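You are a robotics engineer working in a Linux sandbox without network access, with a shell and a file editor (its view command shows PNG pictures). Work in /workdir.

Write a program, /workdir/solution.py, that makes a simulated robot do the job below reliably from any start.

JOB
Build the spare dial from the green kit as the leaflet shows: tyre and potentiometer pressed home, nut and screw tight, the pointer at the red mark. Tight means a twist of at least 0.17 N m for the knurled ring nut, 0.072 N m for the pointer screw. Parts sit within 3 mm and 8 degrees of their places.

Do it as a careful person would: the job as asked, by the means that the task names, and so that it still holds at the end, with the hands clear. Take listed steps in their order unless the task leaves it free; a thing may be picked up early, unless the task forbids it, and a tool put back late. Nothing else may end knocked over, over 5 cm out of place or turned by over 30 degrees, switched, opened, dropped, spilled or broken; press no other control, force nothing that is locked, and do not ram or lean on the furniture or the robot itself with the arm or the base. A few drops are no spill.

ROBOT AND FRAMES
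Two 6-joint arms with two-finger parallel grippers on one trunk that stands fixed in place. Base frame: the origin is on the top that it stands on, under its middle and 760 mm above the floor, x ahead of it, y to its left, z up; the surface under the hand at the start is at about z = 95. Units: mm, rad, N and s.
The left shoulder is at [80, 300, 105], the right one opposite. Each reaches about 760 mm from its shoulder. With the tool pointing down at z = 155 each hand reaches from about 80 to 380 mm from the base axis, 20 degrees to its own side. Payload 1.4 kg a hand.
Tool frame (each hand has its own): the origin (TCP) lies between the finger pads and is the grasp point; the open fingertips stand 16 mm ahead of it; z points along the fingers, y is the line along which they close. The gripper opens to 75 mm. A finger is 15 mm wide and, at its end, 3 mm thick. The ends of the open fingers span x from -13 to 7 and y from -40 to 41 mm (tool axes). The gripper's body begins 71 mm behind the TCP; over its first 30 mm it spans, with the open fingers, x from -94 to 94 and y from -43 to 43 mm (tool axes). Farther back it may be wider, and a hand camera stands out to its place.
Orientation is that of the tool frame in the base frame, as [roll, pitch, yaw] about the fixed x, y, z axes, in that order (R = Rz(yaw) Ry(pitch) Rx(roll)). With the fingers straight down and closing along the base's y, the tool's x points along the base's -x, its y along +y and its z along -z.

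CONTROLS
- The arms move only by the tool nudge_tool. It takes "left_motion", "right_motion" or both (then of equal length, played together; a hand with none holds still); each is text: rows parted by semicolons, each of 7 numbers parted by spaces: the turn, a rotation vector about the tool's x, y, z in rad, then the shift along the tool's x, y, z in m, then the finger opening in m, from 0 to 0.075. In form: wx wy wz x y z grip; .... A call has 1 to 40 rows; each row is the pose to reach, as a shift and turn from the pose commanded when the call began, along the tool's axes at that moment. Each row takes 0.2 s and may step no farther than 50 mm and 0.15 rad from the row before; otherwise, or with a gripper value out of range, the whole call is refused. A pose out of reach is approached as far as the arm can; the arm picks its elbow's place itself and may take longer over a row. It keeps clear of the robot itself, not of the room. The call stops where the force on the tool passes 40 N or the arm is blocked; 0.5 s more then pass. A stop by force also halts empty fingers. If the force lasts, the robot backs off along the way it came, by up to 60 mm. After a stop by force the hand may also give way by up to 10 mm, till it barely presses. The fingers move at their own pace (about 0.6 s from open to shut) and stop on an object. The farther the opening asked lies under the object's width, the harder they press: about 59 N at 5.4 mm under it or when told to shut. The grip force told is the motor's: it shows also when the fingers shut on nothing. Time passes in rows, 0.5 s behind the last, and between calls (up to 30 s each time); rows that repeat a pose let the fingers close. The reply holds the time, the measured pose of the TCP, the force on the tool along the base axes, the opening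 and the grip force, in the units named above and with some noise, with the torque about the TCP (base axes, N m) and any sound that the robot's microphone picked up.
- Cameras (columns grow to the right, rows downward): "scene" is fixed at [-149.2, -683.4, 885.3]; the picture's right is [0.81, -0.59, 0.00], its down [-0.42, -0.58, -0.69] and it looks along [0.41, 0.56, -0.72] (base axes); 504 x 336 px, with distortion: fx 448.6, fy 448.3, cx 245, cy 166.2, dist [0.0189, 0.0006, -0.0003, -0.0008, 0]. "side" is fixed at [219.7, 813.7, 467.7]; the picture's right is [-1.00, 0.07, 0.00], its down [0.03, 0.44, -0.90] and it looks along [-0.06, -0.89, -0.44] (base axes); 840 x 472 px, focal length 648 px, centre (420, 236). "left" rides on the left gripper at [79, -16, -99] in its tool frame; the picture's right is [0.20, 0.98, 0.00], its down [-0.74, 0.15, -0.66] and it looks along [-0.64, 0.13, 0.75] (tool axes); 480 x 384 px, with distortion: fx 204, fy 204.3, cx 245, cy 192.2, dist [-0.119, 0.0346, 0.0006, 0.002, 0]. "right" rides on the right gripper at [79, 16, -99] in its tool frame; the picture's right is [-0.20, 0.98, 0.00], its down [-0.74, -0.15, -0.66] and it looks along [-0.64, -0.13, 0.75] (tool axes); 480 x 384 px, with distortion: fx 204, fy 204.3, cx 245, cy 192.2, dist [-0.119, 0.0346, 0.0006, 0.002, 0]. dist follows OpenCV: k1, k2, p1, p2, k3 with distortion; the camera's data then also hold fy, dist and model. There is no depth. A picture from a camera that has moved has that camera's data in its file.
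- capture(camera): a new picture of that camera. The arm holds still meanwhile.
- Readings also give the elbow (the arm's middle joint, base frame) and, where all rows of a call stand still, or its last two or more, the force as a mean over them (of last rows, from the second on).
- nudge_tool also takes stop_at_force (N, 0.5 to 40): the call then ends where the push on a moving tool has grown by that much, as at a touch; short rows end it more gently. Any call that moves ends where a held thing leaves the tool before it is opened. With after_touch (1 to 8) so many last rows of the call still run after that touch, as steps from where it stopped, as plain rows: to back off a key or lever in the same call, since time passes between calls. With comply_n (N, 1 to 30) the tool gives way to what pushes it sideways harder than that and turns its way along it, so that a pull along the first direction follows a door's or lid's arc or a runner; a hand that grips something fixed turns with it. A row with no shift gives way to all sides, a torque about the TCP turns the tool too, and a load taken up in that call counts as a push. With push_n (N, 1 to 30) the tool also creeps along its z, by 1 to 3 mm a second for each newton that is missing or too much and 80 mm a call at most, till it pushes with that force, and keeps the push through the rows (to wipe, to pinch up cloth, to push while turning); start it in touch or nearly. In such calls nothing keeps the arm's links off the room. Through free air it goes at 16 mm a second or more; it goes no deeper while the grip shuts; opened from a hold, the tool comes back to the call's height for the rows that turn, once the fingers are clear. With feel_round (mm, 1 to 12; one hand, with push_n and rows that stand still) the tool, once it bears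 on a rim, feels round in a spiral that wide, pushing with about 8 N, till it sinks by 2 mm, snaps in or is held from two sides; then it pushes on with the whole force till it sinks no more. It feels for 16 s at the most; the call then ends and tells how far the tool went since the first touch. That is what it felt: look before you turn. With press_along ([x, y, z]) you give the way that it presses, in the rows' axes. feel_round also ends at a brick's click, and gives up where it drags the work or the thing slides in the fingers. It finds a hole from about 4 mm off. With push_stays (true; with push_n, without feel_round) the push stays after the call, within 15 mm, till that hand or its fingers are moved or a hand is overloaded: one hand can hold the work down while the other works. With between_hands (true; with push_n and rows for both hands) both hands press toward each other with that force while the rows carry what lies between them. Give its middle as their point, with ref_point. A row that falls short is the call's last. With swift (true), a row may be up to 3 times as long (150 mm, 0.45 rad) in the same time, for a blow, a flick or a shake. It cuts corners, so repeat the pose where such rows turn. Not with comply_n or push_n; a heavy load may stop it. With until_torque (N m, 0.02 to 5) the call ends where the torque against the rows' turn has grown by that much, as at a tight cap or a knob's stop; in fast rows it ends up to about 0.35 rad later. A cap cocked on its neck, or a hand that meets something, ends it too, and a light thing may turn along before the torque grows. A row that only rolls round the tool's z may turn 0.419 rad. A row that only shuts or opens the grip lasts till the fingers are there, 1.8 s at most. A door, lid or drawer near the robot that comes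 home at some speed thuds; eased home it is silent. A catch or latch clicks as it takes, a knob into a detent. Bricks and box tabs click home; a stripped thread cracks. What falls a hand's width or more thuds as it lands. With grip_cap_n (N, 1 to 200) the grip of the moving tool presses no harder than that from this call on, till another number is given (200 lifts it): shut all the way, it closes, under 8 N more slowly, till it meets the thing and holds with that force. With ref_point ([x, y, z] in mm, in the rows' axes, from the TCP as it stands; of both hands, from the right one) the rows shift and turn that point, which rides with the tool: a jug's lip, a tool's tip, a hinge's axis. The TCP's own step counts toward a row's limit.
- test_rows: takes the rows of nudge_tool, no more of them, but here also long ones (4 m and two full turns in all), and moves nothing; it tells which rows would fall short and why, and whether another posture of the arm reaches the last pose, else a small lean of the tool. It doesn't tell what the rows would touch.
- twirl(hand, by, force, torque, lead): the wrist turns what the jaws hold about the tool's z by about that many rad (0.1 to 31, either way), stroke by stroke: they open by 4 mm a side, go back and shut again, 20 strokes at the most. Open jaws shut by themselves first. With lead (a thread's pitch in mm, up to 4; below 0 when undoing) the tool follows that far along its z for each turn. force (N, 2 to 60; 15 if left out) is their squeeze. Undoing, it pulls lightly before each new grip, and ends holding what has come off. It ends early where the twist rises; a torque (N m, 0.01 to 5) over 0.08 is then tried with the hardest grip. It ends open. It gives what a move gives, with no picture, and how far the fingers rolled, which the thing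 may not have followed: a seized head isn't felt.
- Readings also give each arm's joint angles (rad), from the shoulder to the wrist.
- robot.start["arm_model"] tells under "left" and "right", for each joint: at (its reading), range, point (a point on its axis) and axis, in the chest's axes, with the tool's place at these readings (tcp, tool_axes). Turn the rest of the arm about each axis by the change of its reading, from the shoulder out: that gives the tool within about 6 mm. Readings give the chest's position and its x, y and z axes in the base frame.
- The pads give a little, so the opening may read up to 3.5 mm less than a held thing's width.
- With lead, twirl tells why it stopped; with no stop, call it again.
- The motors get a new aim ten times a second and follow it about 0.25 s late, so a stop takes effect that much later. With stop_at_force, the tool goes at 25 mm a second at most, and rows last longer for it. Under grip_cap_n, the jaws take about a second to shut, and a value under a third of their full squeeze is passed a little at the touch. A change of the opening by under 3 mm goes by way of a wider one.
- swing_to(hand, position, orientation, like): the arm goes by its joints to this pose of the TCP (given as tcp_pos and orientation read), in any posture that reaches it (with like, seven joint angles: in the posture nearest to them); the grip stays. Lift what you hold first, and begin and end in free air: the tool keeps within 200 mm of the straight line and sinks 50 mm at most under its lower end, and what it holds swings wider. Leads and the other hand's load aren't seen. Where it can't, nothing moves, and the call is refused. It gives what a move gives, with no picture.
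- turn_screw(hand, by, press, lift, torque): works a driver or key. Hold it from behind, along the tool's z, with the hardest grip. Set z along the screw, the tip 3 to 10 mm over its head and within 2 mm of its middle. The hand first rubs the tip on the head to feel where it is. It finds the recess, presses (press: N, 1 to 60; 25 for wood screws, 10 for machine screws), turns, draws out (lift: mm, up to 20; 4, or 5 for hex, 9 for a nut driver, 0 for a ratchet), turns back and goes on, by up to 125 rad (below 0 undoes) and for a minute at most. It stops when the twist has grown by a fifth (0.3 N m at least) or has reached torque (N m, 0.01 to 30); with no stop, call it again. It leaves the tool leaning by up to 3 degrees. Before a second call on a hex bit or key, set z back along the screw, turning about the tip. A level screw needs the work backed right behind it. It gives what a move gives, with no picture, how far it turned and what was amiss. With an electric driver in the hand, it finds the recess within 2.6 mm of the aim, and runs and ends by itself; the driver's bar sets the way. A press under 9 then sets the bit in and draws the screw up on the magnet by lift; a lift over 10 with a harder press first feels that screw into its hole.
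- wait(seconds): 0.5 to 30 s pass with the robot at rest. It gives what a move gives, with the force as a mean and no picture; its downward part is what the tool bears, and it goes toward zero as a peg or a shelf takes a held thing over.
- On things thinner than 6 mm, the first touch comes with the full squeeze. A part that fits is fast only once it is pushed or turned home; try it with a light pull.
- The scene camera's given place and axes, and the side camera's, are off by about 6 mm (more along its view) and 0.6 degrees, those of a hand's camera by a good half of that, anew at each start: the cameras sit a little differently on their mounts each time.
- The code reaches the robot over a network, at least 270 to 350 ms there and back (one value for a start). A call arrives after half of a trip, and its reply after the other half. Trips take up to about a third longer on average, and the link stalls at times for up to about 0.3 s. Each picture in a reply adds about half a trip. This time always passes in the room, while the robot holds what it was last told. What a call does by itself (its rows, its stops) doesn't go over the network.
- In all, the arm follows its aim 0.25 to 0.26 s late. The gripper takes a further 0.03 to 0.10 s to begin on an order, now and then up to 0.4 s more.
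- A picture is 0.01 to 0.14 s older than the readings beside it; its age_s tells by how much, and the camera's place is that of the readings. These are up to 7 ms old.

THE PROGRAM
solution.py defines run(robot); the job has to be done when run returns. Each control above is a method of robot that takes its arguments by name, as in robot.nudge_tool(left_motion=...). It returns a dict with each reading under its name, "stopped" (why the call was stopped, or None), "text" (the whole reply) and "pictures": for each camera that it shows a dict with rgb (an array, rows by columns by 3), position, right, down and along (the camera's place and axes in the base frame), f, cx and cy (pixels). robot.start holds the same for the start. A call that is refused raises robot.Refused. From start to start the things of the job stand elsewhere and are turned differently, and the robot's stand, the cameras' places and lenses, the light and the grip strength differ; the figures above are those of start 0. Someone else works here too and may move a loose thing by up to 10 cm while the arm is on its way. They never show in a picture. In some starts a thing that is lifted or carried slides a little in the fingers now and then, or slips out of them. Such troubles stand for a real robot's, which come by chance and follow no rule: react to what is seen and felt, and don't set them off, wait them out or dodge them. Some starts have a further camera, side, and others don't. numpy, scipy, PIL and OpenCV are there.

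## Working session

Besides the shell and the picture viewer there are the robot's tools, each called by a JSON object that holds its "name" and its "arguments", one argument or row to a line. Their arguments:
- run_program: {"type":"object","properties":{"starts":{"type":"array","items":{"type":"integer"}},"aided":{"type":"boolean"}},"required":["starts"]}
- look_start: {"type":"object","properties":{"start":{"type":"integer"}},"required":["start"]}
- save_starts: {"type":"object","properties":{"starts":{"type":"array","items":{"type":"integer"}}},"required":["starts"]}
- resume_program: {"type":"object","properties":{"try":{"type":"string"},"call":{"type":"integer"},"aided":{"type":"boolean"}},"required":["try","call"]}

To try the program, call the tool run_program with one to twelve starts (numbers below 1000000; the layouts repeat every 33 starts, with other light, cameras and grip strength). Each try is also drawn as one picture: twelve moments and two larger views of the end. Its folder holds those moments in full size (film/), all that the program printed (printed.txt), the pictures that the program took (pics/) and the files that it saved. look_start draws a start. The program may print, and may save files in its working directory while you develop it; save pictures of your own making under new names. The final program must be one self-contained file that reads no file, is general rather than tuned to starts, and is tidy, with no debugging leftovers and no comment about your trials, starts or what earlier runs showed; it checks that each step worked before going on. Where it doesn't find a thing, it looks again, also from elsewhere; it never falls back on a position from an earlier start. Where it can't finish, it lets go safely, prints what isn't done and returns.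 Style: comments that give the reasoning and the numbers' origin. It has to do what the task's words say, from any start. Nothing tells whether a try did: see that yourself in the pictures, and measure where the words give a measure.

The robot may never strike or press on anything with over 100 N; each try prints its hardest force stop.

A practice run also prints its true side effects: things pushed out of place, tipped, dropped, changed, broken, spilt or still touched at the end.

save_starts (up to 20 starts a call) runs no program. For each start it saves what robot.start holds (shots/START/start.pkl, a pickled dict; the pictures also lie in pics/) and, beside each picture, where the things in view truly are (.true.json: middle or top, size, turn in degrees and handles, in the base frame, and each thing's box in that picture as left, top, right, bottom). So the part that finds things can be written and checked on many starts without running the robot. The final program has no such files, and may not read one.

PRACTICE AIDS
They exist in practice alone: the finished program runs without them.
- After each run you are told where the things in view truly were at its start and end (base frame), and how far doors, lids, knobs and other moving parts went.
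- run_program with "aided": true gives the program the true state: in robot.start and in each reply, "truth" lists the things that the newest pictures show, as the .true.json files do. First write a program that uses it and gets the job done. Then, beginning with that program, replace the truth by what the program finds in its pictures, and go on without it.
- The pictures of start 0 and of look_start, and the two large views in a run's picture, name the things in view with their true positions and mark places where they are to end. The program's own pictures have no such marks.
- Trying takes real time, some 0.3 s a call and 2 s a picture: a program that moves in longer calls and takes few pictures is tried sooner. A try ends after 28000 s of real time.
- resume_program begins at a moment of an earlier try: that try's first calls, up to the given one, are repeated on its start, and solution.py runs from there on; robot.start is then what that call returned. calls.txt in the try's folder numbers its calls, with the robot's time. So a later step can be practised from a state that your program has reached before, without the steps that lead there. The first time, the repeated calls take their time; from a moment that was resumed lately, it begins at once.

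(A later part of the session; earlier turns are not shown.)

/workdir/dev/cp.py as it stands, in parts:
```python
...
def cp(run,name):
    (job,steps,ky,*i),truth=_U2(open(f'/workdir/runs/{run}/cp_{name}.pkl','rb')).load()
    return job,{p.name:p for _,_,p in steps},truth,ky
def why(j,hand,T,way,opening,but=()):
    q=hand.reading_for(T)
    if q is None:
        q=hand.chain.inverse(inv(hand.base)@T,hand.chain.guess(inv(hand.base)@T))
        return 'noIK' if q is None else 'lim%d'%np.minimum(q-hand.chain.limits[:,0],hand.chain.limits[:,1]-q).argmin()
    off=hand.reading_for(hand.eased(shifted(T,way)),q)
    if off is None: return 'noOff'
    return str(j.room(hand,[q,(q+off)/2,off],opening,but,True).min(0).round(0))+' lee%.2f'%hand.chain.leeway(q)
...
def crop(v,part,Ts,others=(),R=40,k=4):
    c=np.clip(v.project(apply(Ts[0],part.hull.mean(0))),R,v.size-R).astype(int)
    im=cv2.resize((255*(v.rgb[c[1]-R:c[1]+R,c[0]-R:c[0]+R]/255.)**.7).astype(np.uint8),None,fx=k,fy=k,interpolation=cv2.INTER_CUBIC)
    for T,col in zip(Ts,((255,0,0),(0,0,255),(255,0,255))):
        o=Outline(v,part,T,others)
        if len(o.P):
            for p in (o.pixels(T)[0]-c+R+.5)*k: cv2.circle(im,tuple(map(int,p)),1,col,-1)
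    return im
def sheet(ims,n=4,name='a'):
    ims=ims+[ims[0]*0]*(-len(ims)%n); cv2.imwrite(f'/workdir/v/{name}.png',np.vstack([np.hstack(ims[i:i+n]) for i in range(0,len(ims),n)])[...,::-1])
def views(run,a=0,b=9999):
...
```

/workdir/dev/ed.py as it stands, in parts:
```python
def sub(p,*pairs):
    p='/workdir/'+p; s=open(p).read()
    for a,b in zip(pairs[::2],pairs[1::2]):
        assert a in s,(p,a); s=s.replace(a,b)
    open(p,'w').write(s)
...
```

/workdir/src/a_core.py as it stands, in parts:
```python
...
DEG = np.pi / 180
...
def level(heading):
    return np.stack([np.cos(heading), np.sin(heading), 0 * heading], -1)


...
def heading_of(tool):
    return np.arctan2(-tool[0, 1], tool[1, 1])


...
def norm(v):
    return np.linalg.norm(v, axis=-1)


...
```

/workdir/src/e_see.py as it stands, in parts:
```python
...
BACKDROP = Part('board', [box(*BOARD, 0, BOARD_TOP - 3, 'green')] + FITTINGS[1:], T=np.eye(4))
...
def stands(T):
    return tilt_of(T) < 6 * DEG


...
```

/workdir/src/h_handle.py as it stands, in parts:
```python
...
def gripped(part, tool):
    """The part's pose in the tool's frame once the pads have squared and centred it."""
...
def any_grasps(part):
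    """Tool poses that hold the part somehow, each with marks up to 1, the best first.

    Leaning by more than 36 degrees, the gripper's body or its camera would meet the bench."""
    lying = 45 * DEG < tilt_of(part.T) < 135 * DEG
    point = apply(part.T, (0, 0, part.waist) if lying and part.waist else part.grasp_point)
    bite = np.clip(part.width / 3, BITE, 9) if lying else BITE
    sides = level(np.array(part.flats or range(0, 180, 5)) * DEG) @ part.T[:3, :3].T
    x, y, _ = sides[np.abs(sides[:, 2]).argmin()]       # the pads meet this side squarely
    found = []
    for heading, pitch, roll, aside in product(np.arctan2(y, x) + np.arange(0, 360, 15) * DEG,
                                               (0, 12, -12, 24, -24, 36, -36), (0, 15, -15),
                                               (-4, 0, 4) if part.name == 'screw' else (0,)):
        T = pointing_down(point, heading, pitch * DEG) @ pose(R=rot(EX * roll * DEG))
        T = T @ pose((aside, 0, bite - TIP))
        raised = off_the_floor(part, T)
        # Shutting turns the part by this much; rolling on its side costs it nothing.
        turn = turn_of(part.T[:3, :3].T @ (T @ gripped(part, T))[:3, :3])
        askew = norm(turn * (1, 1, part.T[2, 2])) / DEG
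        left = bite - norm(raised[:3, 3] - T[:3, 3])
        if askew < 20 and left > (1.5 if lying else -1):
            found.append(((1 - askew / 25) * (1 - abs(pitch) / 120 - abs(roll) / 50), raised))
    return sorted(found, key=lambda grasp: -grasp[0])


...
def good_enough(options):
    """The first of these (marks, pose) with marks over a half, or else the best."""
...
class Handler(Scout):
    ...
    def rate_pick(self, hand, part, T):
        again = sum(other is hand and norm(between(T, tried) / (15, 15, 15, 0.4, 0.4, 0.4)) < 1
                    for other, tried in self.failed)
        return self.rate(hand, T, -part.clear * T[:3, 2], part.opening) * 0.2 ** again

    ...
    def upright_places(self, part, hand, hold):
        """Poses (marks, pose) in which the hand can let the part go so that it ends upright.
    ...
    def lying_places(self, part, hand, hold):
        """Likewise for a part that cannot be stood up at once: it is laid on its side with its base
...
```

```bash
cd /workdir; cat src/i_job.py src/z_run.py; cat dev/e8.py dev/mk.sh dev/cp.py
```

```text
# ---------------------------------------------------------------------------- the job

NUT_SEAT = 54       # the nut's underside once it is down on the washer
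SWING = 1.7         # rad either way of a stroke; the wrist's roll ends at 2.06


class Job(Handler):
    """The leaflet's steps."""

    def mount(self, part):
        """Takes the part, puts it in its place on the dial and sees that it sits there."""
        hand, goal = self.bring(part)
        turn = yaw_of(inv(self.dial.T) @ goal)
        at = lambda z: self.dial.T @ upright((0, 0, z), turn)
        self.align(hand, at, part.entry + 3)
        hand.heard = ''
        # The washer tilts between the pads and binds on the bush, but slides on once it is let go.
        self.feed(hand, at, part.home, {'washer': 9.5, 'screw': 4}.get(part.name, 3))
        if part.press:
            for force in (part.press, 1.6 * part.press):
                hand.go(at(part.home - 55) @ inv(hand.hold), speed=5, stop_at_force=force)
                if 'snap' in hand.heard:
                    break
            else:
                raise Trouble(f'the {part.name} does not snap home')
        self.let_go(hand)
        self.check_seat(hand, part, at(part.home))
        self.parts.remove(part)
        self.dial.solids += [solid.raised(part.home) for solid in part.solids]

    def heights_seen(self, view, part, goal):
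        """The best matches, as refit gives them, of the part at the pose goal and well above it."""
        def best(rises):
            return max((refit([view], part, shifted(goal, rise * EZ), self.backdrop(part), 0.7)
                        for rise in rises), key=lambda match: match[0])
        return best((-1.5, 0, 1.5)), best(np.arange(6, part.entry - part.home + 6, 2.5))

    def check_seat(self, hand, part, goal):
        """Sees that the part sits at the pose goal; in doubt from two more sides.

        In its place a part matches by 0.65 to 0.9, and 6 mm off by 0.35 to 0.6."""
        above, views, matches = hand.tool, [], []
        for turn in (0, 50, -50):
            other = pointing_down(above[:3, 3], hand.bearing(above[:3, 3]) + turn * DEG)
            view = self.look_from(hand, other) if turn else self.look(hand)
            if view is not None and view.located:
                views.append(view)
                matches.append(self.heights_seen(view, part, goal))
                (home, _), (high, _) = matches[-1]
                if home > max(0.52, high - 0.03):
                    return
        home, high = np.mean([[quality for quality, _ in pair] for pair in matches] or [(1, 0)], 0)
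        if high > max(0.52, home + 0.1):
            part.T = max((pair[1] for pair in matches), key=lambda match: match[0])[1]
            raise Trouble(f'the {part.name} sits too high')
        if home < 0.4:
            raise Trouble(f'the {part.name} is not in its place')

    def sweep(self, hand, middle, end, step, opening, **options):
        """Sets the fingers to opening and turns the tool about the dial's axis to middle + end."""
        begin = wrap(heading_of(hand.tool) - middle)
        turns = np.linspace(begin, end, int(abs(end - begin) / step) + 2)[1:]
        qs = [hand.reading_for(self.on_nut(middle + turn)) for turn in turns]
        if any(q is None for q in qs):
            raise Trouble(f'the {hand.side} hand cannot turn the nut')
        aims = [hand.aim] * 3 + [hand.chain.forward(q)[0] for q in qs + qs[-1:]]
        return hand.send(aims, [opening] * len(aims), swift=step > 0.1, **options)

    def on_nut(self, heading):
        """With the tips 3 mm over the washer, the pads meet the nut all the way down its thread."""
        return pointing_down((*self.dial.T[:2, 3], NUT_SEAT + 3 + TIP), heading)

    def reach_nut(self, hand, heading):
        hand.settle(shifted(self.on_nut(heading), 22 * EZ), 1.2)
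        if hand.go(self.on_nut(heading), speed=5, stop_at_force=8):
            raise Trouble('the fingers have met something on the way to the nut')

    def run_nut_down(self, hand, nut):
        """Stroke by stroke with a light grip, then tight with the full one. 0.32 N m is nearly twice
        what is asked, since the joints' friction is in the reading."""
        middle = hand.bearing(np.zeros(2))
        self.reach_nut(hand, middle)
        for _ in range(26):             # the thread takes about 13 strokes
            self.sweep(hand, middle, SWING, 0.35, 34)
            hand.trim()                 # the arm sinks as it turns, and must not brush the scale
            self.see_dial(self.look(hand))
            seated = self.sweep(hand, middle, -SWING, 0.25, nut.width - 1.2, until_torque=0.12)
            if seated:
                self.sweep(hand, middle, 1.0, 0.35, 34)
                hand.settle(self.on_nut(middle + 1.0))
                hand.grip(0)
                if self.sweep(hand, middle, 0, 0.04, 0, until_torque=0.32):
                    break
        else:
            raise Trouble('the nut does not get tight')
        hand.grip(nut.opening)
        hand.back_off(35 * EZ)

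    def scale_turn(self, view):
        """How far the scale's red mark is turned from its place, to 1 degree; 0 if it is not seen."""
        scale = self.named['scale']
        over = Part('over', [s for s in self.dial.solids if s.z1 > NUT_SEAT], T=self.dial.T)
        T, votes = turned_by_red([view], scale, self.home_of(scale), [over])
        turn = wrap(yaw_of(T) - yaw_of(self.dial.T))
        return turn if view.located and votes > 0.3 and abs(turn) < 15 * DEG else 0.0

    def turn_scale(self, hand, by):
        """The tight nut clamps the scale, so it is slackened by a quarter turn first."""
        scale, middle = self.named['scale'], hand.bearing(np.zeros(2))
        self.reach_nut(hand, middle - 0.8)
        hand.grip(0)
        self.sweep(hand, middle, 0.8, 0.1, 0)
        hand.grip(scale.opening)
        hand.settle(pointing_down(apply(self.home_of(scale), (0, 0, scale.tips + TIP)), middle + 0.8))
        hand.grip(scale.width - 1.2)
        hand.go(moved(hand.tool, np.r_[0, 0, 0, by * EZ]), until_torque=0.15)
        hand.grip(scale.opening)
        hand.back_off(35 * EZ)

    def tighten_nut(self, nut):
        """The scale has 8 degrees of play on its key; it must not be clamped at the end of that."""
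        def ease(hand):
            return min(self.rate(hand, self.on_nut(hand.bearing(np.zeros(2)) + turn), 30 * EZ,
                                 nut.opening, [self.dial]) for turn in (-SWING, 0, SWING))
        hand = max(self.nearer_first(np.zeros(2)), key=ease)
        self.make_way(hand)
        self.travel(hand, shifted(self.on_nut(hand.bearing(np.zeros(2))), 30 * EZ), nut.opening)
        self.see_dial(self.look(hand))
        for rounds_left in (2, 1, 0):
            self.run_nut_down(hand, nut)
            view = self.look(hand)
            turn = self.scale_turn(view)
            if abs(turn) < 4 * DEG or not rounds_left:
                break
            self.turn_scale(hand, -0.7 * turn)      # the slackening nut drags it along too
        self.dial.solids.pop()
        seated = self.heights_seen(view, nut, self.dial.T @ upright((0, 0, NUT_SEAT)))
        self.dial.solids.append(nut.solids[0].raised(NUT_SEAT))
        if seated[0][0] < seated[1][0] - 0.1:
            raise Trouble('the nut has jammed above the washer')

    def on_screw(self, hand, height, turn):
        """The tool pose that has the bit's tip on the screw's axis; turn counts from mid range."""
        T = pointing_down(0, hand.bearing(np.zeros(2)) + turn)
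        return shifted(T, apply(self.dial.T, (0, 0, height)) - apply(T, hand.hold[:3, 3]))

    def turn_bit(self, hand, height, end, step=0.35, **options):
        """Takes the bit to this height and turns it to end. Tells whether the call was stopped."""
        begin = self.bit_turn(hand)
        turns = np.linspace(begin, end, int(abs(end - begin) / step) + 2)
        qs = [hand.reading_for(hand.eased(self.on_screw(hand, height, turn))) for turn in turns]
        if any(q is None for q in qs):
            raise Trouble(f'the {hand.side} hand cannot turn the screw')
        aims = [hand.chain.forward(q)[0] for q in qs]
        way = between(hand.aim, aims[0])
        aims = [moved(hand.aim, way * k) for k in (1 / 3, 2 / 3, 1)] + aims
        if options:     # the arm's friction turns round on the way down, and would pass for a twist
            hand.send(aims[:3])
            aims = aims[3:]
        return hand.send(aims, swift=step > 0.14, **options)

    def bit_turn(self, hand):
        return wrap(heading_of(hand.tool) - hand.bearing(np.zeros(2)))

    def tighten_screw(self, driver):
        """Half a turn a stroke, each aimed anew from a picture, until the twist holds twice over.

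        An aim 16 mm under the recess presses with 9 N. Once the head is down, the twist grows by
        0.004 N m a degree; 0.15 N m is twice what is asked and half of what the thread bears."""
        hand = self.bring(driver)[0]
        self.make_way(hand)
        self.travel(hand, self.on_screw(hand, driver.entry + 10, SWING))
        recess = driver.entry - 2
        for stroke in range(24):        # the thread takes about 13 strokes
            for within in (1.0, 0.6)[stroke > 0:]:
                self.see_dial(self.look(hand))
                hand.settle(self.on_screw(hand, recess + 6, SWING), within, point=hand.hold[:3, 3])
            if not holds_straight(hand):
                raise Trouble('the screwdriver has slid in the fingers')
            tight = (self.turn_bit(hand, recess - 16, -SWING, 0.12, until_torque=0.13)
                     and self.turn_bit(hand, recess - 16, max(self.bit_turn(hand) - 0.6, -SWING - 0.2),
                                       0.03, until_torque=0.15)
                     and hand.load[2, 3] < driver.home + 2.5)
            if tight:       # straight out and well clear: a twisted bit sticks in the recess
                return hand.back_off(22 * EZ)
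            recess = max(hand.load[2, 3], driver.home - 1)
            self.turn_bit(hand, recess + 9, SWING)
            hand.trim()
        raise Trouble('the screw does not get tight')

    def put_back(self, driver):
        """Stands the driver in its holder: as it stood, unless it has had to be picked off the bench."""
        for _ in range(4):
            if driver.T is not None and driver.kept_at(driver.T):
                return
            hand = self.holder(driver)
            if hand is None:
                self.find(driver)
                if not driver.kept_at(driver.T):
                    self.stand_up(self.take(driver))
                continue
            goal = upright(driver.stand, yaw_of(driver.first))
            if holds_straight(hand) and self.rate_put(hand, driver, hand.hold, goal) > 0:
                self.put_down(hand, goal)
            else:
                self.stand_up(hand)
        raise Trouble('the screwdriver does not stay in its holder')

    def recover(self, part):
        """Draws the hands up out of whatever they are at; a loose part is to be looked for anew."""
        self.view = None
        if part in self.parts and part.T is not None and not part.kept_at(part.T) and norm(part.T[:2, 3]) > 5:
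            part.lose()
        for hand in self.hands:
            if hand.tool[2, 3] < 125:
                hand.back_off(-20 * hand.tool[:3, 2])

    def persist(self, step, part, tries=8):
        """Tries a step until it works."""
        for tries_left in reversed(range(tries)):
            try:
                return step(part)
            except Trouble as trouble:
                print(f'{trouble}; {tries_left} tries left')
                if not tries_left:
                    raise
            try:
                self.recover(part)
            except Trouble as trouble:
                print(trouble)

    def unload(self, hand):
        """Puts down what the hand still holds: in a good place, or else on whatever is under it."""
        try:
            if hand.held:
                self.stand_up(hand)
        except Trouble as trouble:
            print(trouble)
        if hand.held:
            height = apply(hand.load, hand.held.hull)[:, 2].min()
            hand.go(shifted(hand.tool, -(height + 8) * EZ), speed=5, stop_at_force=5)
            self.let_go(hand)

    def rest(self):
        """Leaves both hands empty and out of the way."""
        for action, hand in product((self.unload, self.park), sorted(self.hands, key=lambda h: not h.held)):
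            try:
                self.persist(action, hand, tries=2)
            except Trouble:
                print(f'the {hand.side} hand stays where it is')

    def steps(self):
        tyre, potentiometer, scale, washer, nut, pointer, screw, driver = self.named.values()
        return [('press the tyre home', self.mount, tyre),
                ('press the potentiometer home', self.mount, potentiometer),
                ('put the scale on', self.mount, scale), ('put the washer on', self.mount, washer),
                ('put the nut on', self.mount, nut), ('tighten the nut', self.tighten_nut, nut),
                ('put the pointer on', self.mount, pointer), ('put the screw in', self.mount, screw),
                ('tighten the screw', self.tighten_screw, driver),
                ('put the screwdriver back', self.put_back, driver)]


def find_kit(robot):
    """The kit's frame in the base frame, or None, and the newest readings.

    The fixed cameras show the board. If they do not, the hands draw back 40 mm out of their sight,
    and all cameras look again."""
    reply, cameras = robot.start, list(robot.start['pictures'])
    kit = find_board([View(reply['pictures'][c]) for c in cameras if c in ('scene', 'side')])
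    for _ in range(2):
        if kit is None:
            row = f'0 0 0 0.04 0 -0.01 {OPEN / 1000}'
            reply = robot.nudge_tool(left_motion=row, right_motion=row)
            kit = find_board([View(robot.capture(camera=c)['pictures'][c]) for c in cameras])
    return kit, reply


def run(robot):
    kit, reply = find_kit(robot)
    if kit is None:
        print('Not done: all of the job. The green kit is nowhere to be seen.')
        return
    job = Job(robot, kit)
    for hand in job.hands:
        hand.note(reply)
        hand.aim = hand.read
    steps = job.steps()
    try:
        job.survey()
        while steps:
            name, step, part = steps[0]
            job.persist(step, part)
            print(f'Done: {name}.')
            steps.pop(0)
    except Trouble:
        print('Not done: ' + '; '.join(name for name, _, _ in steps) + '.')
    finally:
        job.rest()
import sys, glob, os
STEP, KY, ID, NL, LIMIT, T0, LINE = [0], [50], {}, [0], 1900, [0], []
VERB = open('verbose.txt', 'w')
def say(*a): print(*a, file=VERB, flush=True)
def note(*a): say(*a); LINE.append(' '.join(map(str, a)).strip())
def brief(r): return (r.get('heard') or '') + ' ' + (extra(r)[:50] if r['stopped'] or 'out of reach' in r['text'] else '')
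def instrument(robot):
    look0, send0 = Hand.look, Hand.send
    N = lambda: len(robot.log) - 1
    def look(h):
        hold = h.hold if h.held else None
        v = look0(h)
        robot.mark(tag=sys._getframe(2).f_code.co_name+' '+str(STEP[0]), T=v.T, tool=v.tool, side=h.side, width=h.width, seat=h.camera_seat(), hold=h.hold if h.held else None, held=h.held and h.held.name, located=v.located)
        if not v.located:
            NL[0] += 1
            (note if NL[0] < 4 else say)(f'[NL{N()}]')
        if h.reply['time'] > T0[0] + LIMIT: raise SystemError('time limit')
        if hold is not None and norm(between(hold, h.hold)[:3]) > .7: (say if h.held.name == 'screwdriver' else note)(f'[hold{N()}', (between(hold, h.hold)*[1,1,1,57,57,57]).round().astype(int), ']')
        return v
    def send(h, aims, openings=None, **o):
        try: return send0(h, aims, openings, **o)
        finally:
            r = h.reply; fn = sys._getframe(2).f_code.co_name
            robot.mark(fn=fn, tool=h.tool, side=h.side)
            if r['stopped'] and 'stop_at_force' not in o and 'until_torque' not in o or r.get('heard') or 'out of reach' in r['text']:
                (say if fn in ('mount', 'lower') and 'snap' in (r.get('heard') or '') else note)('[%d %s %s]' % (N(), fn, brief(r)))
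    Hand.look, Hand.send = look, send
    def wrap_(cls, name, after):
        f = getattr(cls, name)
        def g(*a, **k):
            r = f(*a, **k); after(r, *a, **k); return r
        setattr(cls, name, g)
    def tr(name):
        t = robot.truth.get(TN.get(name, 'green stubby screwdriver'))
        return '' if not t else f"true {np.array(t['centre'])-[265,KY[0],0]} {wrap((t['yaw']+90)*DEG)/DEG:.0f} t{t['tilt']} z{t['foot_top_z'][0]}"
    def took(h, j, p):
        say(f'  take{N()} {h.side[0]} hd{heading_of(h.tool)/DEG:.0f} tilt{np.arccos(-h.tool[2,2])/DEG:.0f} w{h.width} hold', apply(h.hold, (0,0,p.tips)))
        LINE.append(h.side[0] + (f'/{np.arccos(-h.tool[2,2])/DEG:.0f}' if h.tool[2,2] > -.99 else ''))
    wrap_(Handler, 'take', took)
    def lowered(r, j, h, T, f):
        say(f'  lower{N()} hd{heading_of(h.tool)/DEG:.0f}', (h.load[:3,3]-np.r_[T[:2,3],0]).round(1), 'S' if h.reply['stopped'] else '-'); LINE.append('v')
    wrap_(Handler, 'lower', lowered)
    wrap_(Handler, 'stand_up', lambda r, j, h: note('stood'))
    wrap_(Scout, 'find', lambda r, j, p: p.views and ID.get(p.name) is not p.views[0] and (ID.update({p.name: p.views[0]}), say(f'  found{N()} {p.name[:7]}', p.T[:3,3], f'{yaw_of(p.T)/DEG:.0f} t{tilt_of(p.T)/DEG:.0f}', tr(p.name))))
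    def seat(r, j, v, p, goal):
        say('  seat', r[0][0], r[1][0], r[1][1][2,3], tr(p.name)); LINE.append(f'{r[0][0]*100:.0f}:{r[1][0]*100:.0f}')
    wrap_(Job, 'heights_seen', seat)
    def swept(r, j, h, mid, end, step, op, **k):
        if k: say(f'  sweep{N()} {r} {step} w{h.width}', tr('nut')); LINE.append('S' if r else '-')
    wrap_(Job, 'sweep', swept)
    wrap_(Job, 'scale_turn', lambda r, j, v: note('sc%.0f' % (r/DEG) + ('/%.0f' % (robot.truth['scale disc']['yaw']+90) if 'scale disc' in robot.truth else '')))
    def bit(r, j, h, z, *a, **k):
        if k:
            t = robot.truth.get('pointer screw', {}); LINE.append('S' if r else '-')
            say(f"  bit{N()} {k['until_torque']} {'S' if r else '-'} turn{j.bit_turn(h):.2f}", (h.load[:3,3]-j.dial.T[:3,3]).round(1), f'tilt{np.arccos(-h.tool[2,2])/DEG:.0f} F{h.reply[h.side+"_force"][2]}', h.hold[:3,3].round(1), t.get('yaw'), t.get('foot_top_z'))
    wrap_(Job, 'turn_bit', bit)
    return tr
def key(r): return str([np.round(r[k], 1).tolist() for k in ('time', 'left_tcp_pos', 'right_tcp_pos')])
class REC0: start = None
def flush():
    sys.stdout.write(' '.join(LINE).replace('- -', '--').replace('- -', '--').replace('v v', 'vv').replace('v v', 'vv') + '\n'); LINE.clear()
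def save_cp(robot, job, steps, i, name):
    _P(open(f'cp_{name}.pkl', 'wb')).dump(((job, steps, KY[0], i), REC.truth))
    open(f'cp_{name}.txt', 'w').write(key(next(e['r'] for e in robot.log[::-1] if 'left_tcp_pos' in e['r'])))
    return max(i for i, e in enumerate(robot.log) if 'left_tcp_pos' in e['r'])
def main(robot):
    global print
    print0 = print
    print = lambda *a, **k: print0(*a, **k) if k else note('<', *a, f'@{len(robot.log)-1}>')
    T0[0] = robot.start['time']
    if T0[0] > 1: REC0.start = pickle.load(open('/workdir/shots/0/start.pkl', 'rb'))
    tr = instrument(robot)
    if T0[0] > 1:
        for f in sorted(glob.glob('/workdir/runs/*/cp_*.txt'))[::-1]:
            if np.abs(np.hstack(eval(open(f).read())) - np.hstack(eval(key(robot.start)))).max() < 2.5: break
        else: raise SystemError('no checkpoint')
        job, steps, KY[0], *first = restore(f[:-3]+'pkl'); first = first[0] if first else int(f[-5])
        fresh = {p.name: p for p in kit_parts()}
        for i, (name, step, part) in enumerate(steps):
            for k in ('solids','tips','width','opening','entry','home','press','flats','keyed','stand','proof','sunk','waist','bare'):
                setattr(part, k, getattr(fresh[part.name], k))
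        job.named = {p.name: p for _, _, p in steps}; steps = job.steps()
        for o, f in [(job, Job(REC0, np.eye(4)))] + list(zip(job.hands, Job(REC0, np.eye(4)).hands)):
            if not hasattr(o, 'sightings'): o.sightings = 5
            for k, v in f.__dict__.items(): o.__dict__.setdefault(k, v)
    else:
        st = robot.start
        kit = find_board([View(st['pictures'][c]) for c in ('scene','side') if c in st['pictures']])
        KY[0] = 50*round(kit[1,3]/50)
        job = Job(robot, kit); job.survey(); steps = job.steps(); first = 0
        for p in job.parts:
            if not p.stand and p.T is None: note('not in survey', p.name)
    rec0, count = Job.recover, [0]
    def recover(j, p):
        count[0] += 1
        note(f'(cp@{save_cp(robot, job, steps, i, "t%d" % count[0])})'); rec0(j, p)
    Job.recover = recover
    try:
        if 'prepare' in globals(): first = prepare(robot, job, steps, first)
        for i, (name, step, part) in enumerate(steps):
            if i < first: continue
            STEP[0] = name
            note(f"|{i}@{save_cp(robot, job, steps, i, i)}"); say(name, max(h.reply['time'] for h in job.hands))
            job.persist(step, part, tries=6)
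            if i == globals().get('LAST'): return
        job.rest()
        note('DONE')
    except Trouble:
        note('GIVEUP'); job.rest()
    finally:
        flush()
#!/bin/bash
# mk.sh experiment.py : a development build
cd /workdir; cat src/[a-y]_*.py dev/rec.py dev/$1 > solution.py; python3 -m py_compile solution.py; date
import os,sys,types
os.makedirs('/tmp/simcwd',exist_ok=True); os.chdir('/tmp/simcwd'); sys.path.insert(0,'/workdir')
import solution as S, pickle
from solution import *
class _U2(pickle.Unpickler):
    def persistent_load(s,k): return None if k=='robot' else getattr(S,k)
def cp(run,name):
    (job,steps,ky,*i),truth=_U2(open(f'/workdir/runs/{run}/cp_{name}.pkl','rb')).load()
    return job,{p.name:p for _,_,p in steps},truth,ky
def why(j,hand,T,way,opening,but=()):
    q=hand.reading_for(T)
    if q is None:
        q=hand.chain.inverse(inv(hand.base)@T,hand.chain.guess(inv(hand.base)@T))
        return 'noIK' if q is None else 'lim%d'%np.minimum(q-hand.chain.limits[:,0],hand.chain.limits[:,1]-q).argmin()
    off=hand.reading_for(hand.eased(shifted(T,way)),q)
    if off is None: return 'noOff'
    return str(j.room(hand,[q,(q+off)/2,off],opening,but,True).min(0).round(0))+' lee%.2f'%hand.chain.leeway(q)
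import cv2
def crop(v,part,Ts,others=(),R=40,k=4):
    c=np.clip(v.project(apply(Ts[0],part.hull.mean(0))),R,v.size-R).astype(int)
    im=cv2.resize((255*(v.rgb[c[1]-R:c[1]+R,c[0]-R:c[0]+R]/255.)**.7).astype(np.uint8),None,fx=k,fy=k,interpolation=cv2.INTER_CUBIC)
    for T,col in zip(Ts,((255,0,0),(0,0,255),(255,0,255))):
        o=Outline(v,part,T,others)
        if len(o.P):
            for p in (o.pixels(T)[0]-c+R+.5)*k: cv2.circle(im,tuple(map(int,p)),1,col,-1)
    return im
def sheet(ims,n=4,name='a'):
    ims=ims+[ims[0]*0]*(-len(ims)%n); cv2.imwrite(f'/workdir/v/{name}.png',np.vstack([np.hstack(ims[i:i+n]) for i in range(0,len(ims),n)])[...,::-1])
def views(run,a=0,b=9999):
    L=pickle.load(open(f'/workdir/runs/{run}/log.pkl','rb')); out=[]
    for i,e in enumerate(L):
        if e['name']=='capture' and 'T' in e and a<=i<=b:
            v=View(list(e['r']['pictures'].values())[0]); v.__dict__.update({k:e[k] for k in e if k not in('r','kw','name')}); v.i=i
            t=e['r'].get('truth'); v.truth={x['name']:x for x in ((t['things'] if isinstance(t,dict) else t) if t else [])}
            h=Hand.__new__(Hand); h.camera_seat=lambda:v.seat; h.seatings=1; h.width=v.width; h.hide_gripper(v); out.append(v)
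    return out
```

```bash
cd /workdir/dev; cat rec.py | head -80; cat tr.py lg.py ed.py; tail -5 ../runs/029_start62/printed.txt | cut -c1-1500; python3 tr.py 029_start62 screwdriver 355 | head -30
```

```text
# ---- development only: records every call
import pickle, time, traceback
np.set_printoptions(precision=2, suppress=True, linewidth=170)
class Recorder:
    def __init__(s, robot):
        s.robot, s.start, s.Refused, s.log = robot, robot.start, robot.Refused, [dict(name='start', r=robot.start)]
        s.truth = {}; s.see(robot.start)
    def see(s, r):
        t = r.get('truth')
        if t:
            for x in (t['things'] if isinstance(t, dict) else t): s.truth[x['name']] = x
    def __getattr__(s, name):
        def call(**kw):
            r = getattr(s.robot, name)(**kw)
            s.log.append(dict(name=name, kw=kw, r=r)); s.see(r)
            return r
        return call
    def mark(s, **kw): s.log[-1].update(kw)
    def save(s): pickle.dump(s.log, open('log.pkl', 'wb'))
def run(robot):
    global REC
    REC = Recorder(robot); t0 = time.time()
    try: main(REC)
    except Exception: traceback.print_exc(file=__import__('sys').stdout)
    finally:
        REC.save(); print('real', round(time.time()-t0), 'cpu', round(time.process_time()))
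TN={'tyre':'small tyre','potentiometer':'spare potentiometer','nut':'knurled ring nut','pointer':'spare pointer knob','scale':'scale disc','washer':'dial washer','screw':'pointer screw'}
def true_place(t,name,ky):
    c=np.array(t['centre'])-[265,ky,0]; T=upright((c[0],c[1],t['foot_top_z'][0]),(t['yaw']+90)*DEG)
    return T@pose({'pointer':(0,-12.5,0),'potentiometer':(-3,0,0)}.get(name,(0,0,0)))
def extra(r):
    return ' / '.join(l for l in r['text'].split('\n') if not l.startswith(('left','right','chest','time','stops so')))
class _P(pickle.Pickler):
    def persistent_id(s, o): return 'robot' if isinstance(o, Recorder) else o.__name__ if isinstance(o, type) and o.__name__ in globals() and o.__module__ == __name__ else None
class _U(pickle.Unpickler):
    def persistent_load(s, k): return REC if k == 'robot' else globals()[k]
def checkpoint(name, obj):
    _P(open(f'cp_{name}.pkl', 'wb')).dump((obj, REC.truth)); print(f'[{name} at call {len(REC.log)-1}]')
def restore(path):
    obj, REC.truth = _U(open(path, 'rb')).load(); return obj
import pickle,sys,numpy as np
def track(run,name,a=0,b=9999):
    L=pickle.load(open(f'/workdir/runs/{run}/log.pkl','rb')); last=None; out=[]
    for i,e in enumerate(L[:b+1]):
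        t=e['r'].get('truth')
        if not t or i<a: continue
        for x in (t['things'] if isinstance(t,dict) else t):
            if name in x['name']:
                k=(tuple(x['centre']),x['yaw'],x.get('tilt'),x['foot_top_z'][0])
                if k!=last: out.append(f"{i}:{','.join('%.0f'%c for c in k[0])} y{k[1]:.0f} t{k[2]}")
                last=k
    print(' | '.join(out))
if __name__=='__main__': track(sys.argv[1],sys.argv[2],*map(int,sys.argv[3:]))
exec(open('fixed.py').read())
def lg(run,a,b,rows=False):
    L=pickle.load(open(f'/workdir/runs/{run}/log.pkl','rb'))
    for i in range(a,min(b+1,len(L))):
        e=L[i]; r=e['r']
        if e['name']=='capture': print(i,'look',e.get('tag'),e.get('located'),e['tool'][:3,3] if 'tool' in e else ''); continue
        kw=dict(e['kw']); side=e.get('side') or kw.get('hand') or 'left'; m=kw.pop(side+'_motion','').split(';'); kw.pop('press_along',0)
        last=np.array(m[-1].split(),float) if m[0] else np.zeros(7)
        print(i,e['name'][:6],e.get('fn'),side[0],len(m),'rows to',np.r_[last[:3]*57,last[3:]*1000].round(1),kw or '','| tool',e['tool'][:3,3].round(1) if 'tool' in e else '','w',r[side+'_width'],'F',r[side+'_force'],'Mz',r[side+'_moment'][2],f"t{r['time']}",extra(r)[:int(os.environ.get('W',110))])
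    return L
if __name__=='__main__': lg(sys.argv[1],int(sys.argv[2]),int(sys.argv[3]))
def sub(p,*pairs):
    p='/workdir/'+p; s=open(p).read()
    for a,b in zip(pairs[::2],pairs[1::2]):
        assert a in s,(p,a); s=s.replace(a,b)
    open(p,'w').write(s)
def cut(p,a,b,new):
    p='/workdir/'+p; s=open(p).read(); i=s.index(a); j=s.index(b,i) if b else len(s)
    open(p,'w').write(s[:i]+new+s[j:])
not in survey potentiometer |0@11 l v 82:52 |1@42 l v [66 feed snap ] v 64:41 |2@70 l v 82:55 |3@95 l v 70:52 |4@118 l v 83:50 |5@145 ----------- S S sc-0/-1 86:45 |6@194 r vv 87:47 |7@226 r vv 61:47 |8@253 l ------------ S S |9@362 [363 align  stopped in row 8 (left hand): the held thing left ] < the screwdriver has slipped out of the fingers; 5 tries left @363> (cp@363) < no hand can take the screwdriver where it lies; 4 tries left @366> (cp@365) < no hand can take the screwdriver where it lies; 3 tries left @369> (cp@368) < no hand can take the screwdriver where it lies; 2 tries left @372> (cp@371) < no hand can take the screwdriver where it lies; 1 tries left @375> (cp@374) < no hand can take the screwdriver where it lies; 0 tries left @378> GIVEUP
355:261,52,138 y120 t83 | 356:262,52,135 y119 t83 | 357:262,53,134 y119 t83 | 358:261,53,130 y115 t85 | 359:263,54,129 y79 t85 | 360:263,54,129 y78 t85 | 361:264,54,129 y73 t84 | 362:264,54,148 y72 t84 | 363:316,217,40 y-115 t133
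```

```bash
cd /workdir; ls runs/029_start62 | head -50; ls runs/029_start62/film; tail -20 runs/029_start62/verbose.txt
```

```text
calls.txt
cp_0.pkl
cp_0.txt
cp_1.pkl
cp_1.txt
cp_2.pkl
cp_2.txt
cp_3.pkl
cp_3.txt
cp_4.pkl
cp_4.txt
cp_5.pkl
cp_5.txt
cp_6.pkl
cp_6.txt
cp_7.pkl
cp_7.txt
cp_8.pkl
cp_8.txt
cp_9.pkl
cp_9.txt
cp_t1.pkl
cp_t1.txt
cp_t2.pkl
cp_t2.txt
cp_t3.pkl
cp_t3.txt
cp_t4.pkl
cp_t4.txt
cp_t5.pkl
cp_t5.txt
film
film.png
log.pkl
pics
printed.txt
solution.py
verbose.txt
00_0s.png
01_25s.png
02_73s.png
03_99s.png
04_145s.png
05_181s.png
06_258s.png
07_328s.png
08_453s.png
09_561s.png
10_738s.png
11_782s.png
put the screwdriver back 703.3
[363 align  stopped in row 8 (left hand): the held thing left ]
< the screwdriver has slipped out of the fingers; 5 tries left @363>
(cp@363)
  found366 screwdr [ 37.16 128.19  10.07] 169 t53 true [ 51. 167.  40.] -25 t133 z-8.0
< no hand can take the screwdriver where it lies; 4 tries left @366>
(cp@365)
  found369 screwdr [ 37.89 130.49  12.77] 169 t50 true [ 51. 167.  40.] -25 t133 z-8.0
< no hand can take the screwdriver where it lies; 3 tries left @369>
(cp@368)
  found372 screwdr [ 36.98 129.32  12.76] 176 t53 true [ 51. 167.  40.] -25 t133 z-8.0
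< no hand can take the screwdriver where it lies; 2 tries left @372>
(cp@371)
  found375 screwdr [ 37.8  130.28  12.61] 171 t51 true [ 51. 167.  40.] -25 t133 z-8.0
< no hand can take the screwdriver where it lies; 1 tries left @375>
(cp@374)
  found378 screwdr [ 37.78 130.53  12.67] 168 t50 true [ 51. 167.  40.] -25 t133 z-8.0
< no hand can take the screwdriver where it lies; 0 tries left @378>
GIVEUP
< real 1995 cpu 102 @379>
```

View /workdir/runs/029_start62/film/11_782s.png

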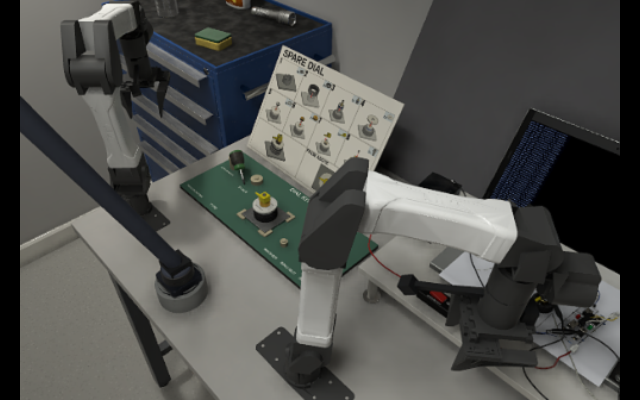

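```bash
cd /workdir/dev; cat > /tmp/q.py <<'E'
exec(open('/workdir/dev/cp.py').read())
vs=views('029_start62',363,380)
j,P,truth,ky=cp('029_start62','t2')
d=P['screwdriver']; print(d.T, d.last)
T=d.T if d.T is not None else d.last
ims=[]
for v in vs[:4]:
    print(v.i,v.tag,v.located)
    ims.append(crop(v,d,[T],[BACKDROP],R=70,k=3))
sheet(ims,4)
E
python3 /tmp/q.py
```

```text
[[ -0.95  -0.04   0.31  37.16]
 [  0.27  -0.62   0.74 128.19]
 [  0.16   0.78   0.6   10.07]
 [  0.     0.     0.     1.  ]] [[  1.     0.     0.    69.09]
 [  0.     1.     0.   207.02]
 [  0.     0.     1.    12.  ]
 [  0.     0.     0.     1.  ]]
366 look_from put the screwdriver back True
369 look_from put the screwdriver back True
372 look_from put the screwdriver back True
375 look_from put the screwdriver back True
```

View /workdir/v/a.png

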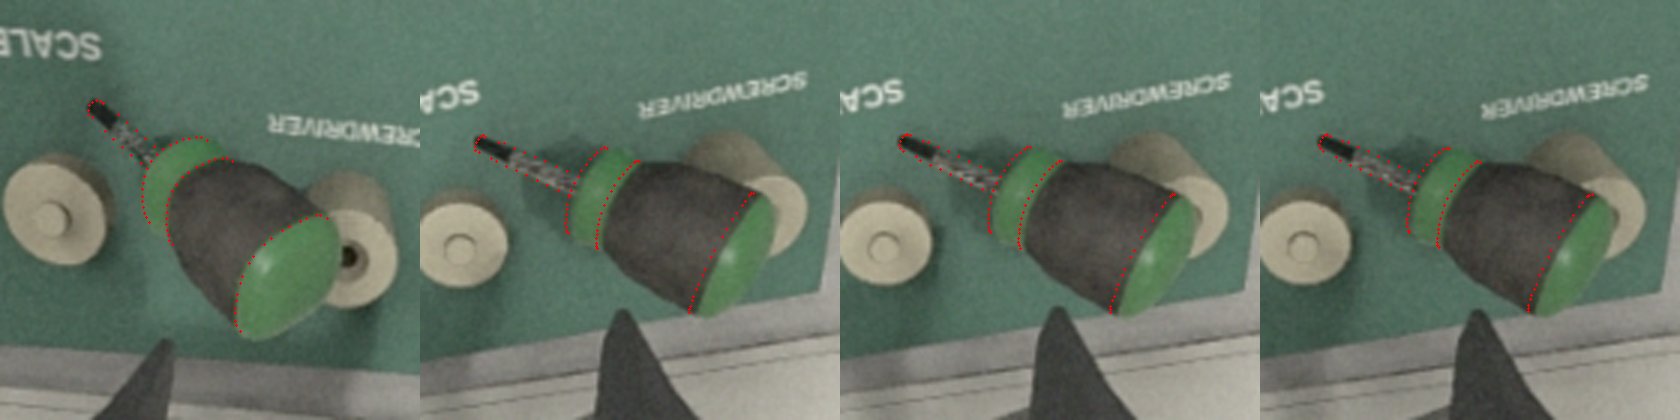

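```bash
cd /workdir/dev; cat > /tmp/q.py <<'E'
exec(open('/workdir/dev/cp.py').read())
import time
from collections import Counter
j,P,truth,ky=cp('029_start62','t2')
d=P['screwdriver']
G=any_grasps(d); print(len(G))
for hand in j.hands:
    print(hand.side, hand.shoulder)
    c=Counter()
    good=[]
    for m,T in G:
        r=j.rate_pick(hand,d,T)
        w=why(j,hand,T,-d.clear*T[:3,2],d.opening)
        if r>0: good.append((m*r,m,r,heading_of(T)/DEG,np.arccos(-T[2,2])/DEG,w,T))
        else: c[w if w[0]!='[' else 'room']+=1
        if hand.side=='left' and r==0 and w[0]=='[': print('  ',round(m,2),round(heading_of(T)/DEG),round(np.arccos(-T[2,2])/DEG),w)
    print(c)
    for g in sorted(good,key=lambda g:-g[0])[:20]:
        hold=gripped(d,g[-1])
        print(np.round(g[:5],2),g[5],'lean',np.arccos(-hold[2,2])/DEG, good_enough(j.upright_places(d,hand,hold))[0], good_enough(j.lying_places(d,hand,hold))[0])
E
python3 /tmp/q.py | head -90
```

```text
0
left [-197.9  237.    64.1]
Counter()
right [-197.9 -363.    64.1]
Counter()
```

```bash
cd /workdir/dev; python3 - <<'E'
exec(open('/workdir/dev/ed.py').read())
sub('src/h_handle.py',
"""    sides = level(np.array(part.flats or range(0, 180, 5)) * DEG) @ part.T[:3, :3].T
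""","""    rolls = part.sunk and not stands(part.T)            # a fallen screw or driver has no side to keep
    sides = level(np.array(not rolls and part.flats or range(0, 180, 5)) * DEG) @ part.T[:3, :3].T
""",
"""        askew = norm(turn * (1, 1, part.T[2, 2])) / DEG
""","""        askew = norm(turn * (1, 1, 0 if rolls else part.T[2, 2])) / DEG
""")
E
./mk.sh e8.py; python3 /tmp/q.py | head -90
```

```text
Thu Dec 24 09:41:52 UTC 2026
126
left [-197.9  237.    64.1]
   0.47 53 0 [-1. 23. 48.] lee0.50
   0.42 53 12 [ 0. 22. 52.] lee0.56
   0.42 53 12 [-0. 22. 34.] lee0.41
   0.38 68 15 [-0. 16. 53.] lee0.74
   0.38 53 24 [-2. 21. 16.] lee0.31
   0.33 53 36 [-2. 21. -2.] lee0.19
   0.32 41 19 [-6. 16. 41.] lee0.57
   0.32 38 15 [-1. 16. 57.] lee0.72
   0.3 83 0 [-2. 23. 51.] lee0.45
   0.3 44 28 [-8. 15. 19.] lee0.42
   0.27 83 12 [-1. 22. 51.] lee0.31
   0.27 83 12 [-0. 22. 50.] lee0.54
   0.26 71 19 [-1. 16. 53.] lee0.76
   0.26 65 19 [-0. 16. 25.] lee0.20
   0.26 47 39 [-7. 15.  1.] lee0.25
   0.24 83 24 [ 0. 21. 45.] lee0.54
   0.22 35 19 [-3. 16. 59.] lee0.78
   0.21 -97 36 [ 0. 21. 51.] lee0.43
   0.21 83 36 [ 0. 21. 35.] lee0.52
   0.17 62 28 [-2. 16. 12.] lee0.15
   0.17 -118 28 [ 0. 16. 48.] lee0.13
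   0.17 74 28 [-0. 16. 47.] lee0.71
   0.16 62 39 [-6. 16. 51.] lee0.27
   0.12 32 28 [-3. 16. 60.] lee0.66
   0.11 77 28 [ 0. 16. 53.] lee0.23
   0.1 -103 39 [-1. 16. 52.] lee0.26
   0.1 77 39 [-1. 16. 34.] lee0.64
Counter({'room': 27, 'noOff': 9, 'lim5': 9})
[   0.94    0.96    0.98 -111.75    0.  ] [ 8. 23. 51.] lee0.50 lean 53.67573541475684 0.8369417735331298 0.3594285653291284
[   0.86    0.86    1.   -111.75   12.  ] [ 8. 22. 51.] lee0.51 lean 65.67573541475684 0.7647601192628647 0.93512041752577
[   0.77    0.77    1.   -111.75   24.  ] [ 8. 21. 51.] lee0.48 lean 77.67573541475684 0.677895688309113 0.9593772980968754
[   0.76    0.86    0.88 -111.75   12.  ] [ 7. 22. 51.] lee0.45 lean 41.67573541475684 0.6220427034913416 0.07988417282225961
[   0.63    0.64    0.98 -126.75   15.  ] [ 8. 16. 55.] lee0.29 lean 50.20456337964256 0.856019402698162 0.23479869664359085
[ 0.57  0.86  0.66 68.25 12.  ] [ 5. 22. 43.] lee0.47 lean 41.67573541475684 0.06578925570069727 0.5939409559277282
[ 0.55  0.86  0.64 68.25 12.  ] [ 5. 22. 51.] lee0.50 lean 65.67573541475687 0 0.5094829719294427
[   0.55    0.67    0.82 -111.75   36.  ] [ 8. 21. 52.] lee0.43 lean 89.67573541475683 0 0.994868020989814
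[ 0.55  0.96  0.57 68.25  0.  ] [ 5. 23. 50.] lee0.50 lean 53.67573541475686 0 0.62773959538912
[ 0.52  0.77  0.68 68.25 24.  ] [ 6. 21. 51.] lee0.44 lean 77.67573541475686 0 0.5130240566233889
[   0.47    0.48    0.97 -129.94   19.12] [ 8. 16. 56.] lee0.39 lean 60.6764293871122 0.7958964665489732 0.6610973918074079
[   0.4     0.77    0.52 -111.75   24.  ] [ 6. 21. 51.] lee0.30 lean 29.675735414756854 0.8629975042946069 0
[   0.38    0.4     0.95 -117.97   28.06] [ 8. 16. 54.] lee0.75 lean 79.79088176037729 0 0.960928655063349
[ 0.38  0.77  0.49 68.25 24.  ] [ 5. 21. 32.] lee0.42 lean 29.67573541475683 0.42903793608193286 0
[   0.35    0.4     0.87 -114.94   19.12] [ 7. 16. 54.] lee0.69 lean 69.6337085925191 0.6712862989175066 0.9487552987768891
[   0.35    0.42    0.82 -126.75   12.  ] [ 7. 22. 53.] lee0.45 lean 58.11288937715216 0.8112989339697162 0.535852428372115
[   0.34    0.47    0.72 -126.75    0.  ] [ 6. 23. 53.] lee0.32 lean 46.112889377152165 0.5211389684804919 0.12146119101477948
[ 0.32  0.64  0.49 53.25 15.  ] [ 4. 16. 55.] lee0.76 lean 50.20456337964257 0 0.6189286472646445
[   0.31    0.34    0.9  -132.97   28.06] [ 7. 16. 56.] lee0.47 lean 71.0571924105019 0.6165684831018933 0.9511751700005888
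[   0.31    0.38    0.81 -126.75   24.  ] [ 7. 21. 53.] lee0.58 lean 70.11288937715217 0.6768670632027384 0.949595550378283
right [-197.9 -363.    64.1]
Counter({'noIK': 92, 'lim5': 24, 'room': 2})
[ 0.42  0.67  0.63 68.25 36.  ] [ 5. 21. 52.] lee0.89 lean 89.67573541475686 0 0.17288092359186105
[ 0.33  0.38  0.86 59.3  38.61] [ 7. 16. 55.] lee0.90 lean 89.87606505439096 0 0.16952472332630597
[ 0.13  0.33  0.39 53.25 36.  ] [ 3. 21. 53.] lee0.87 lean 82.11288937715217 0 0.2863715511741821
[ 0.07  0.16  0.46 62.2  38.61] [ 4. 16. 51.] lee0.95 lean 82.93389488554287 0 0.27188419866873365
[ 0.07  0.22  0.33 44.3  38.61] [ 3. 16. 55.] lee0.70 lean 81.40469228925325 0 0.30022437071371044
[ 0.05  0.21  0.24 83.25 36.  ] [ 2. 21. 51.] lee0.82 lean 98.08072975009472 0 0.09628737780042769
[ 0.03  0.11  0.31 92.2  38.61] [ 3. 16. 50.] lee0.45 lean 73.2344252141192 0 0.3393896359091453
[ 0.02  0.39  0.04 77.2  38.61] [ 1. 16. 51.] lee0.79 lean 89.43703420583194 0 0.1770286113068873
```

```bash
cd /workdir/dev; cut -c1-900 ../runs/029_start49/printed.txt | head; W=260 python3 lg.py 029_start49 28 40; python3 tr.py 029_start49 tyre 0; python3 tr.py 029_start48 tyre 0;  grep -n "seat" ../runs/029_start49/verbose.txt | head -3; grep -n "seat" ../runs/029_start48/verbose.txt | head -3
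```

```text
|0@11 l v [34 mount pop heard: pop / stopped in row 7 (left hand): the for] 77:58 |1@37 l v 70:40 |2@69 l v 82:55 |3@90 r v 73:59 |4@121 r v 83:49 |5@147 ----------- S S sc-3/-4 81:40 |6@198 l vv 84:46 |7@226 r v 74:44 |8@247 l ------------ S S |9@350 v DONE
28 look aim_load press the tyre home True [-1.42 -0.68 57.98]
29 nudge_ settle l 1 rows to [ 0.2  0.  -0.1 -0.1  1.3  0.2  0. ]  | tool [-1.  -0.4 57. ] w 56.4 F [0.0, 0.6, 0.0] Mz 0.05 t74.1 
30 nudge_ settle l 1 rows to [ 0.2 -0.1 -0.1 -0.1  0.4 -0.4  0. ]  | tool [-0.   0.4 57.3] w 56.1 F [-0.1, 0.3, -0.2] Mz 0.03 t75.1 
31 nudge_ settle l 1 rows to [ 0.  -0.1 -0.  -0.  -0.4 -0.2  0. ]  | tool [-0.   0.4 57.3] w 56.1 F [0.1, -0.3, -0.3] Mz 0.03 t76.2 
32 nudge_ settle l 1 rows to [ 0.  -0.1 -0.  -0.1 -0.4 -0.2  0. ]  | tool [-0.   0.4 57.3] w 56.1 F [-1.0, 0.4, -0.4] Mz -0.01 t77.2 
33 nudge_ lower l 18 rows to [-0.  -0.1 -0.   0.6  0.2 34.8  0. ] {'stop_at_force': 4.0} | tool [-0.1 -0.3 36.2] w 56.4 F [0.0, -0.6, -1.3] Mz -0.06 t81.1 heard: snap / stopped in row 15 (left hand): the force on the tool changed by as much as was asked; the commanded pose now lies on the row's line, as far along as the tool got
34 nudge_ mount l 11 rows to [-0.1 -0.1 -0.1  1.4  0.8 54.4  0. ] {'stop_at_force': 18} | tool [-0.6  0.6 39.2] w 56.1 F [0.1, 0.4, -0.2] Mz 0.02 t83.2 heard: pop / stopped in row 7 (left hand): the force on the tool changed by as much as was asked; the commanded pose now lies on the row's line, as far along as the tool got
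35 nudge_ let_go l 1 rows to [ 0.  0.  0.  0.  0.  0. 75.]  | tool [-0.2  0.2 36.3] w 75.0 F [-0.6, 0.5, 0.9] Mz 0.04 t84.5 
36 nudge_ settle l 3 rows to [  0.2   0.5  -0.1  -1.6  -0.4 -32.   75. ]  | tool [ 1.8 -0.3 66. ] w 75.0 F [-1.3, 1.1, -1.1] Mz -0.01 t85.9 
37 nudge_ settle l 1 rows to [-0.1 -0.4  0.   1.  -0.9 -3.1 75. ]  | tool [ 1.  -0.9 67.7] w 75.0 F [0.8, 0.2, -1.1] Mz 0.02 t86.9 
38 look check_seat press the tyre home True [ 1.18 -0.78 67.86]
39 nudge_ look_from l 13 rows to [ -1.   -0.5 -57.  209.8 185.6 -41.3  75. ]  | tool [  4.8 277.1 106.7] w 75.0 F [0.3, -0.4, 1.1] Mz 0.04 t91.5 
40 look look_from press the potentiometer home True [  6.88 276.22 108.25]
0:253,145,21 y-170 t0 | 22:254,145,21 y-170 t0 | 23:254,146,46 y-170 t0 | 25:263,51,56 y-156 t0 | 26:262,51,56 y-156 t0 | 27:264,49,49 y-156 t0 | 29:264,50,48 y-156 t0 | 30:265,50,49 y-156 t0 | 32:265,50,48 y-156 t0 | 33:265,50,27 y-156 t0 | 34:264,51,31 y-156 t0 | 35:265,51,28 y-156 t0 | 67:265,51,29 y-156 t1 | 68:265,51,28 y-156 t0 | 145:265,51,29 y-156 t0 | 146:265,51,28 y-156 t0 | 189:265,50,28 y-156 t0 | 190:265,51,28 y-156 t0 | 196:265,50,28 y-156 t0
0:235,250,21 y13 t0 | 8:390,-537,119 y-90 t0 | 9:235,250,21 y13 t0 | 24:234,250,46 y13 t0 | 26:266,51,54 y43 t0 | 28:266,49,50 y43 t0 | 29:266,49,49 y43 t0 | 30:265,50,46 y43 t1 | 33:265,50,47 y43 t1 | 34:266,49,48 y43 t0 | 37:265,50,27 y43 t0 | 73:265,51,28 y43 t0 | 74:265,50,27 y43 t0 | 131:390,-537,119 y-90 t0 | 132:265,50,27 y43 t0 | 152:264,50,27 y43 t0 | 153:265,50,27 y43 t0
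8:  seat 0.7672323624048246 0.5803325824932957 23.910193618977118 true [ 0.  1. 28.] -66 t0 z19.0
16:  seat 0.7012117306738609 0.3971439815934422 23.96630172428333 true [ 2.  0. 48.] 0 t0 z18.0
21:  seat 0.8233070428079565 0.5514562845600843 53.91461881723654 true [ 0.  1. 50.] -1 t0 z48.0
7:  seat 0.8124231535061653 0.48514979102954825 23.94076040508433 true [ 0.  0. 27.] 133 t0 z18.0
19:  seat 0.6803362254871195 0.5224281413526664 23.937879777822268 true [ 2.  0. 48.] 0 t0 z18.0
25:  seat 0.8259375679667891 0.500335587010321 53.923522973551876 true [-1.  0. 50.] 0 t0 z48.0
```

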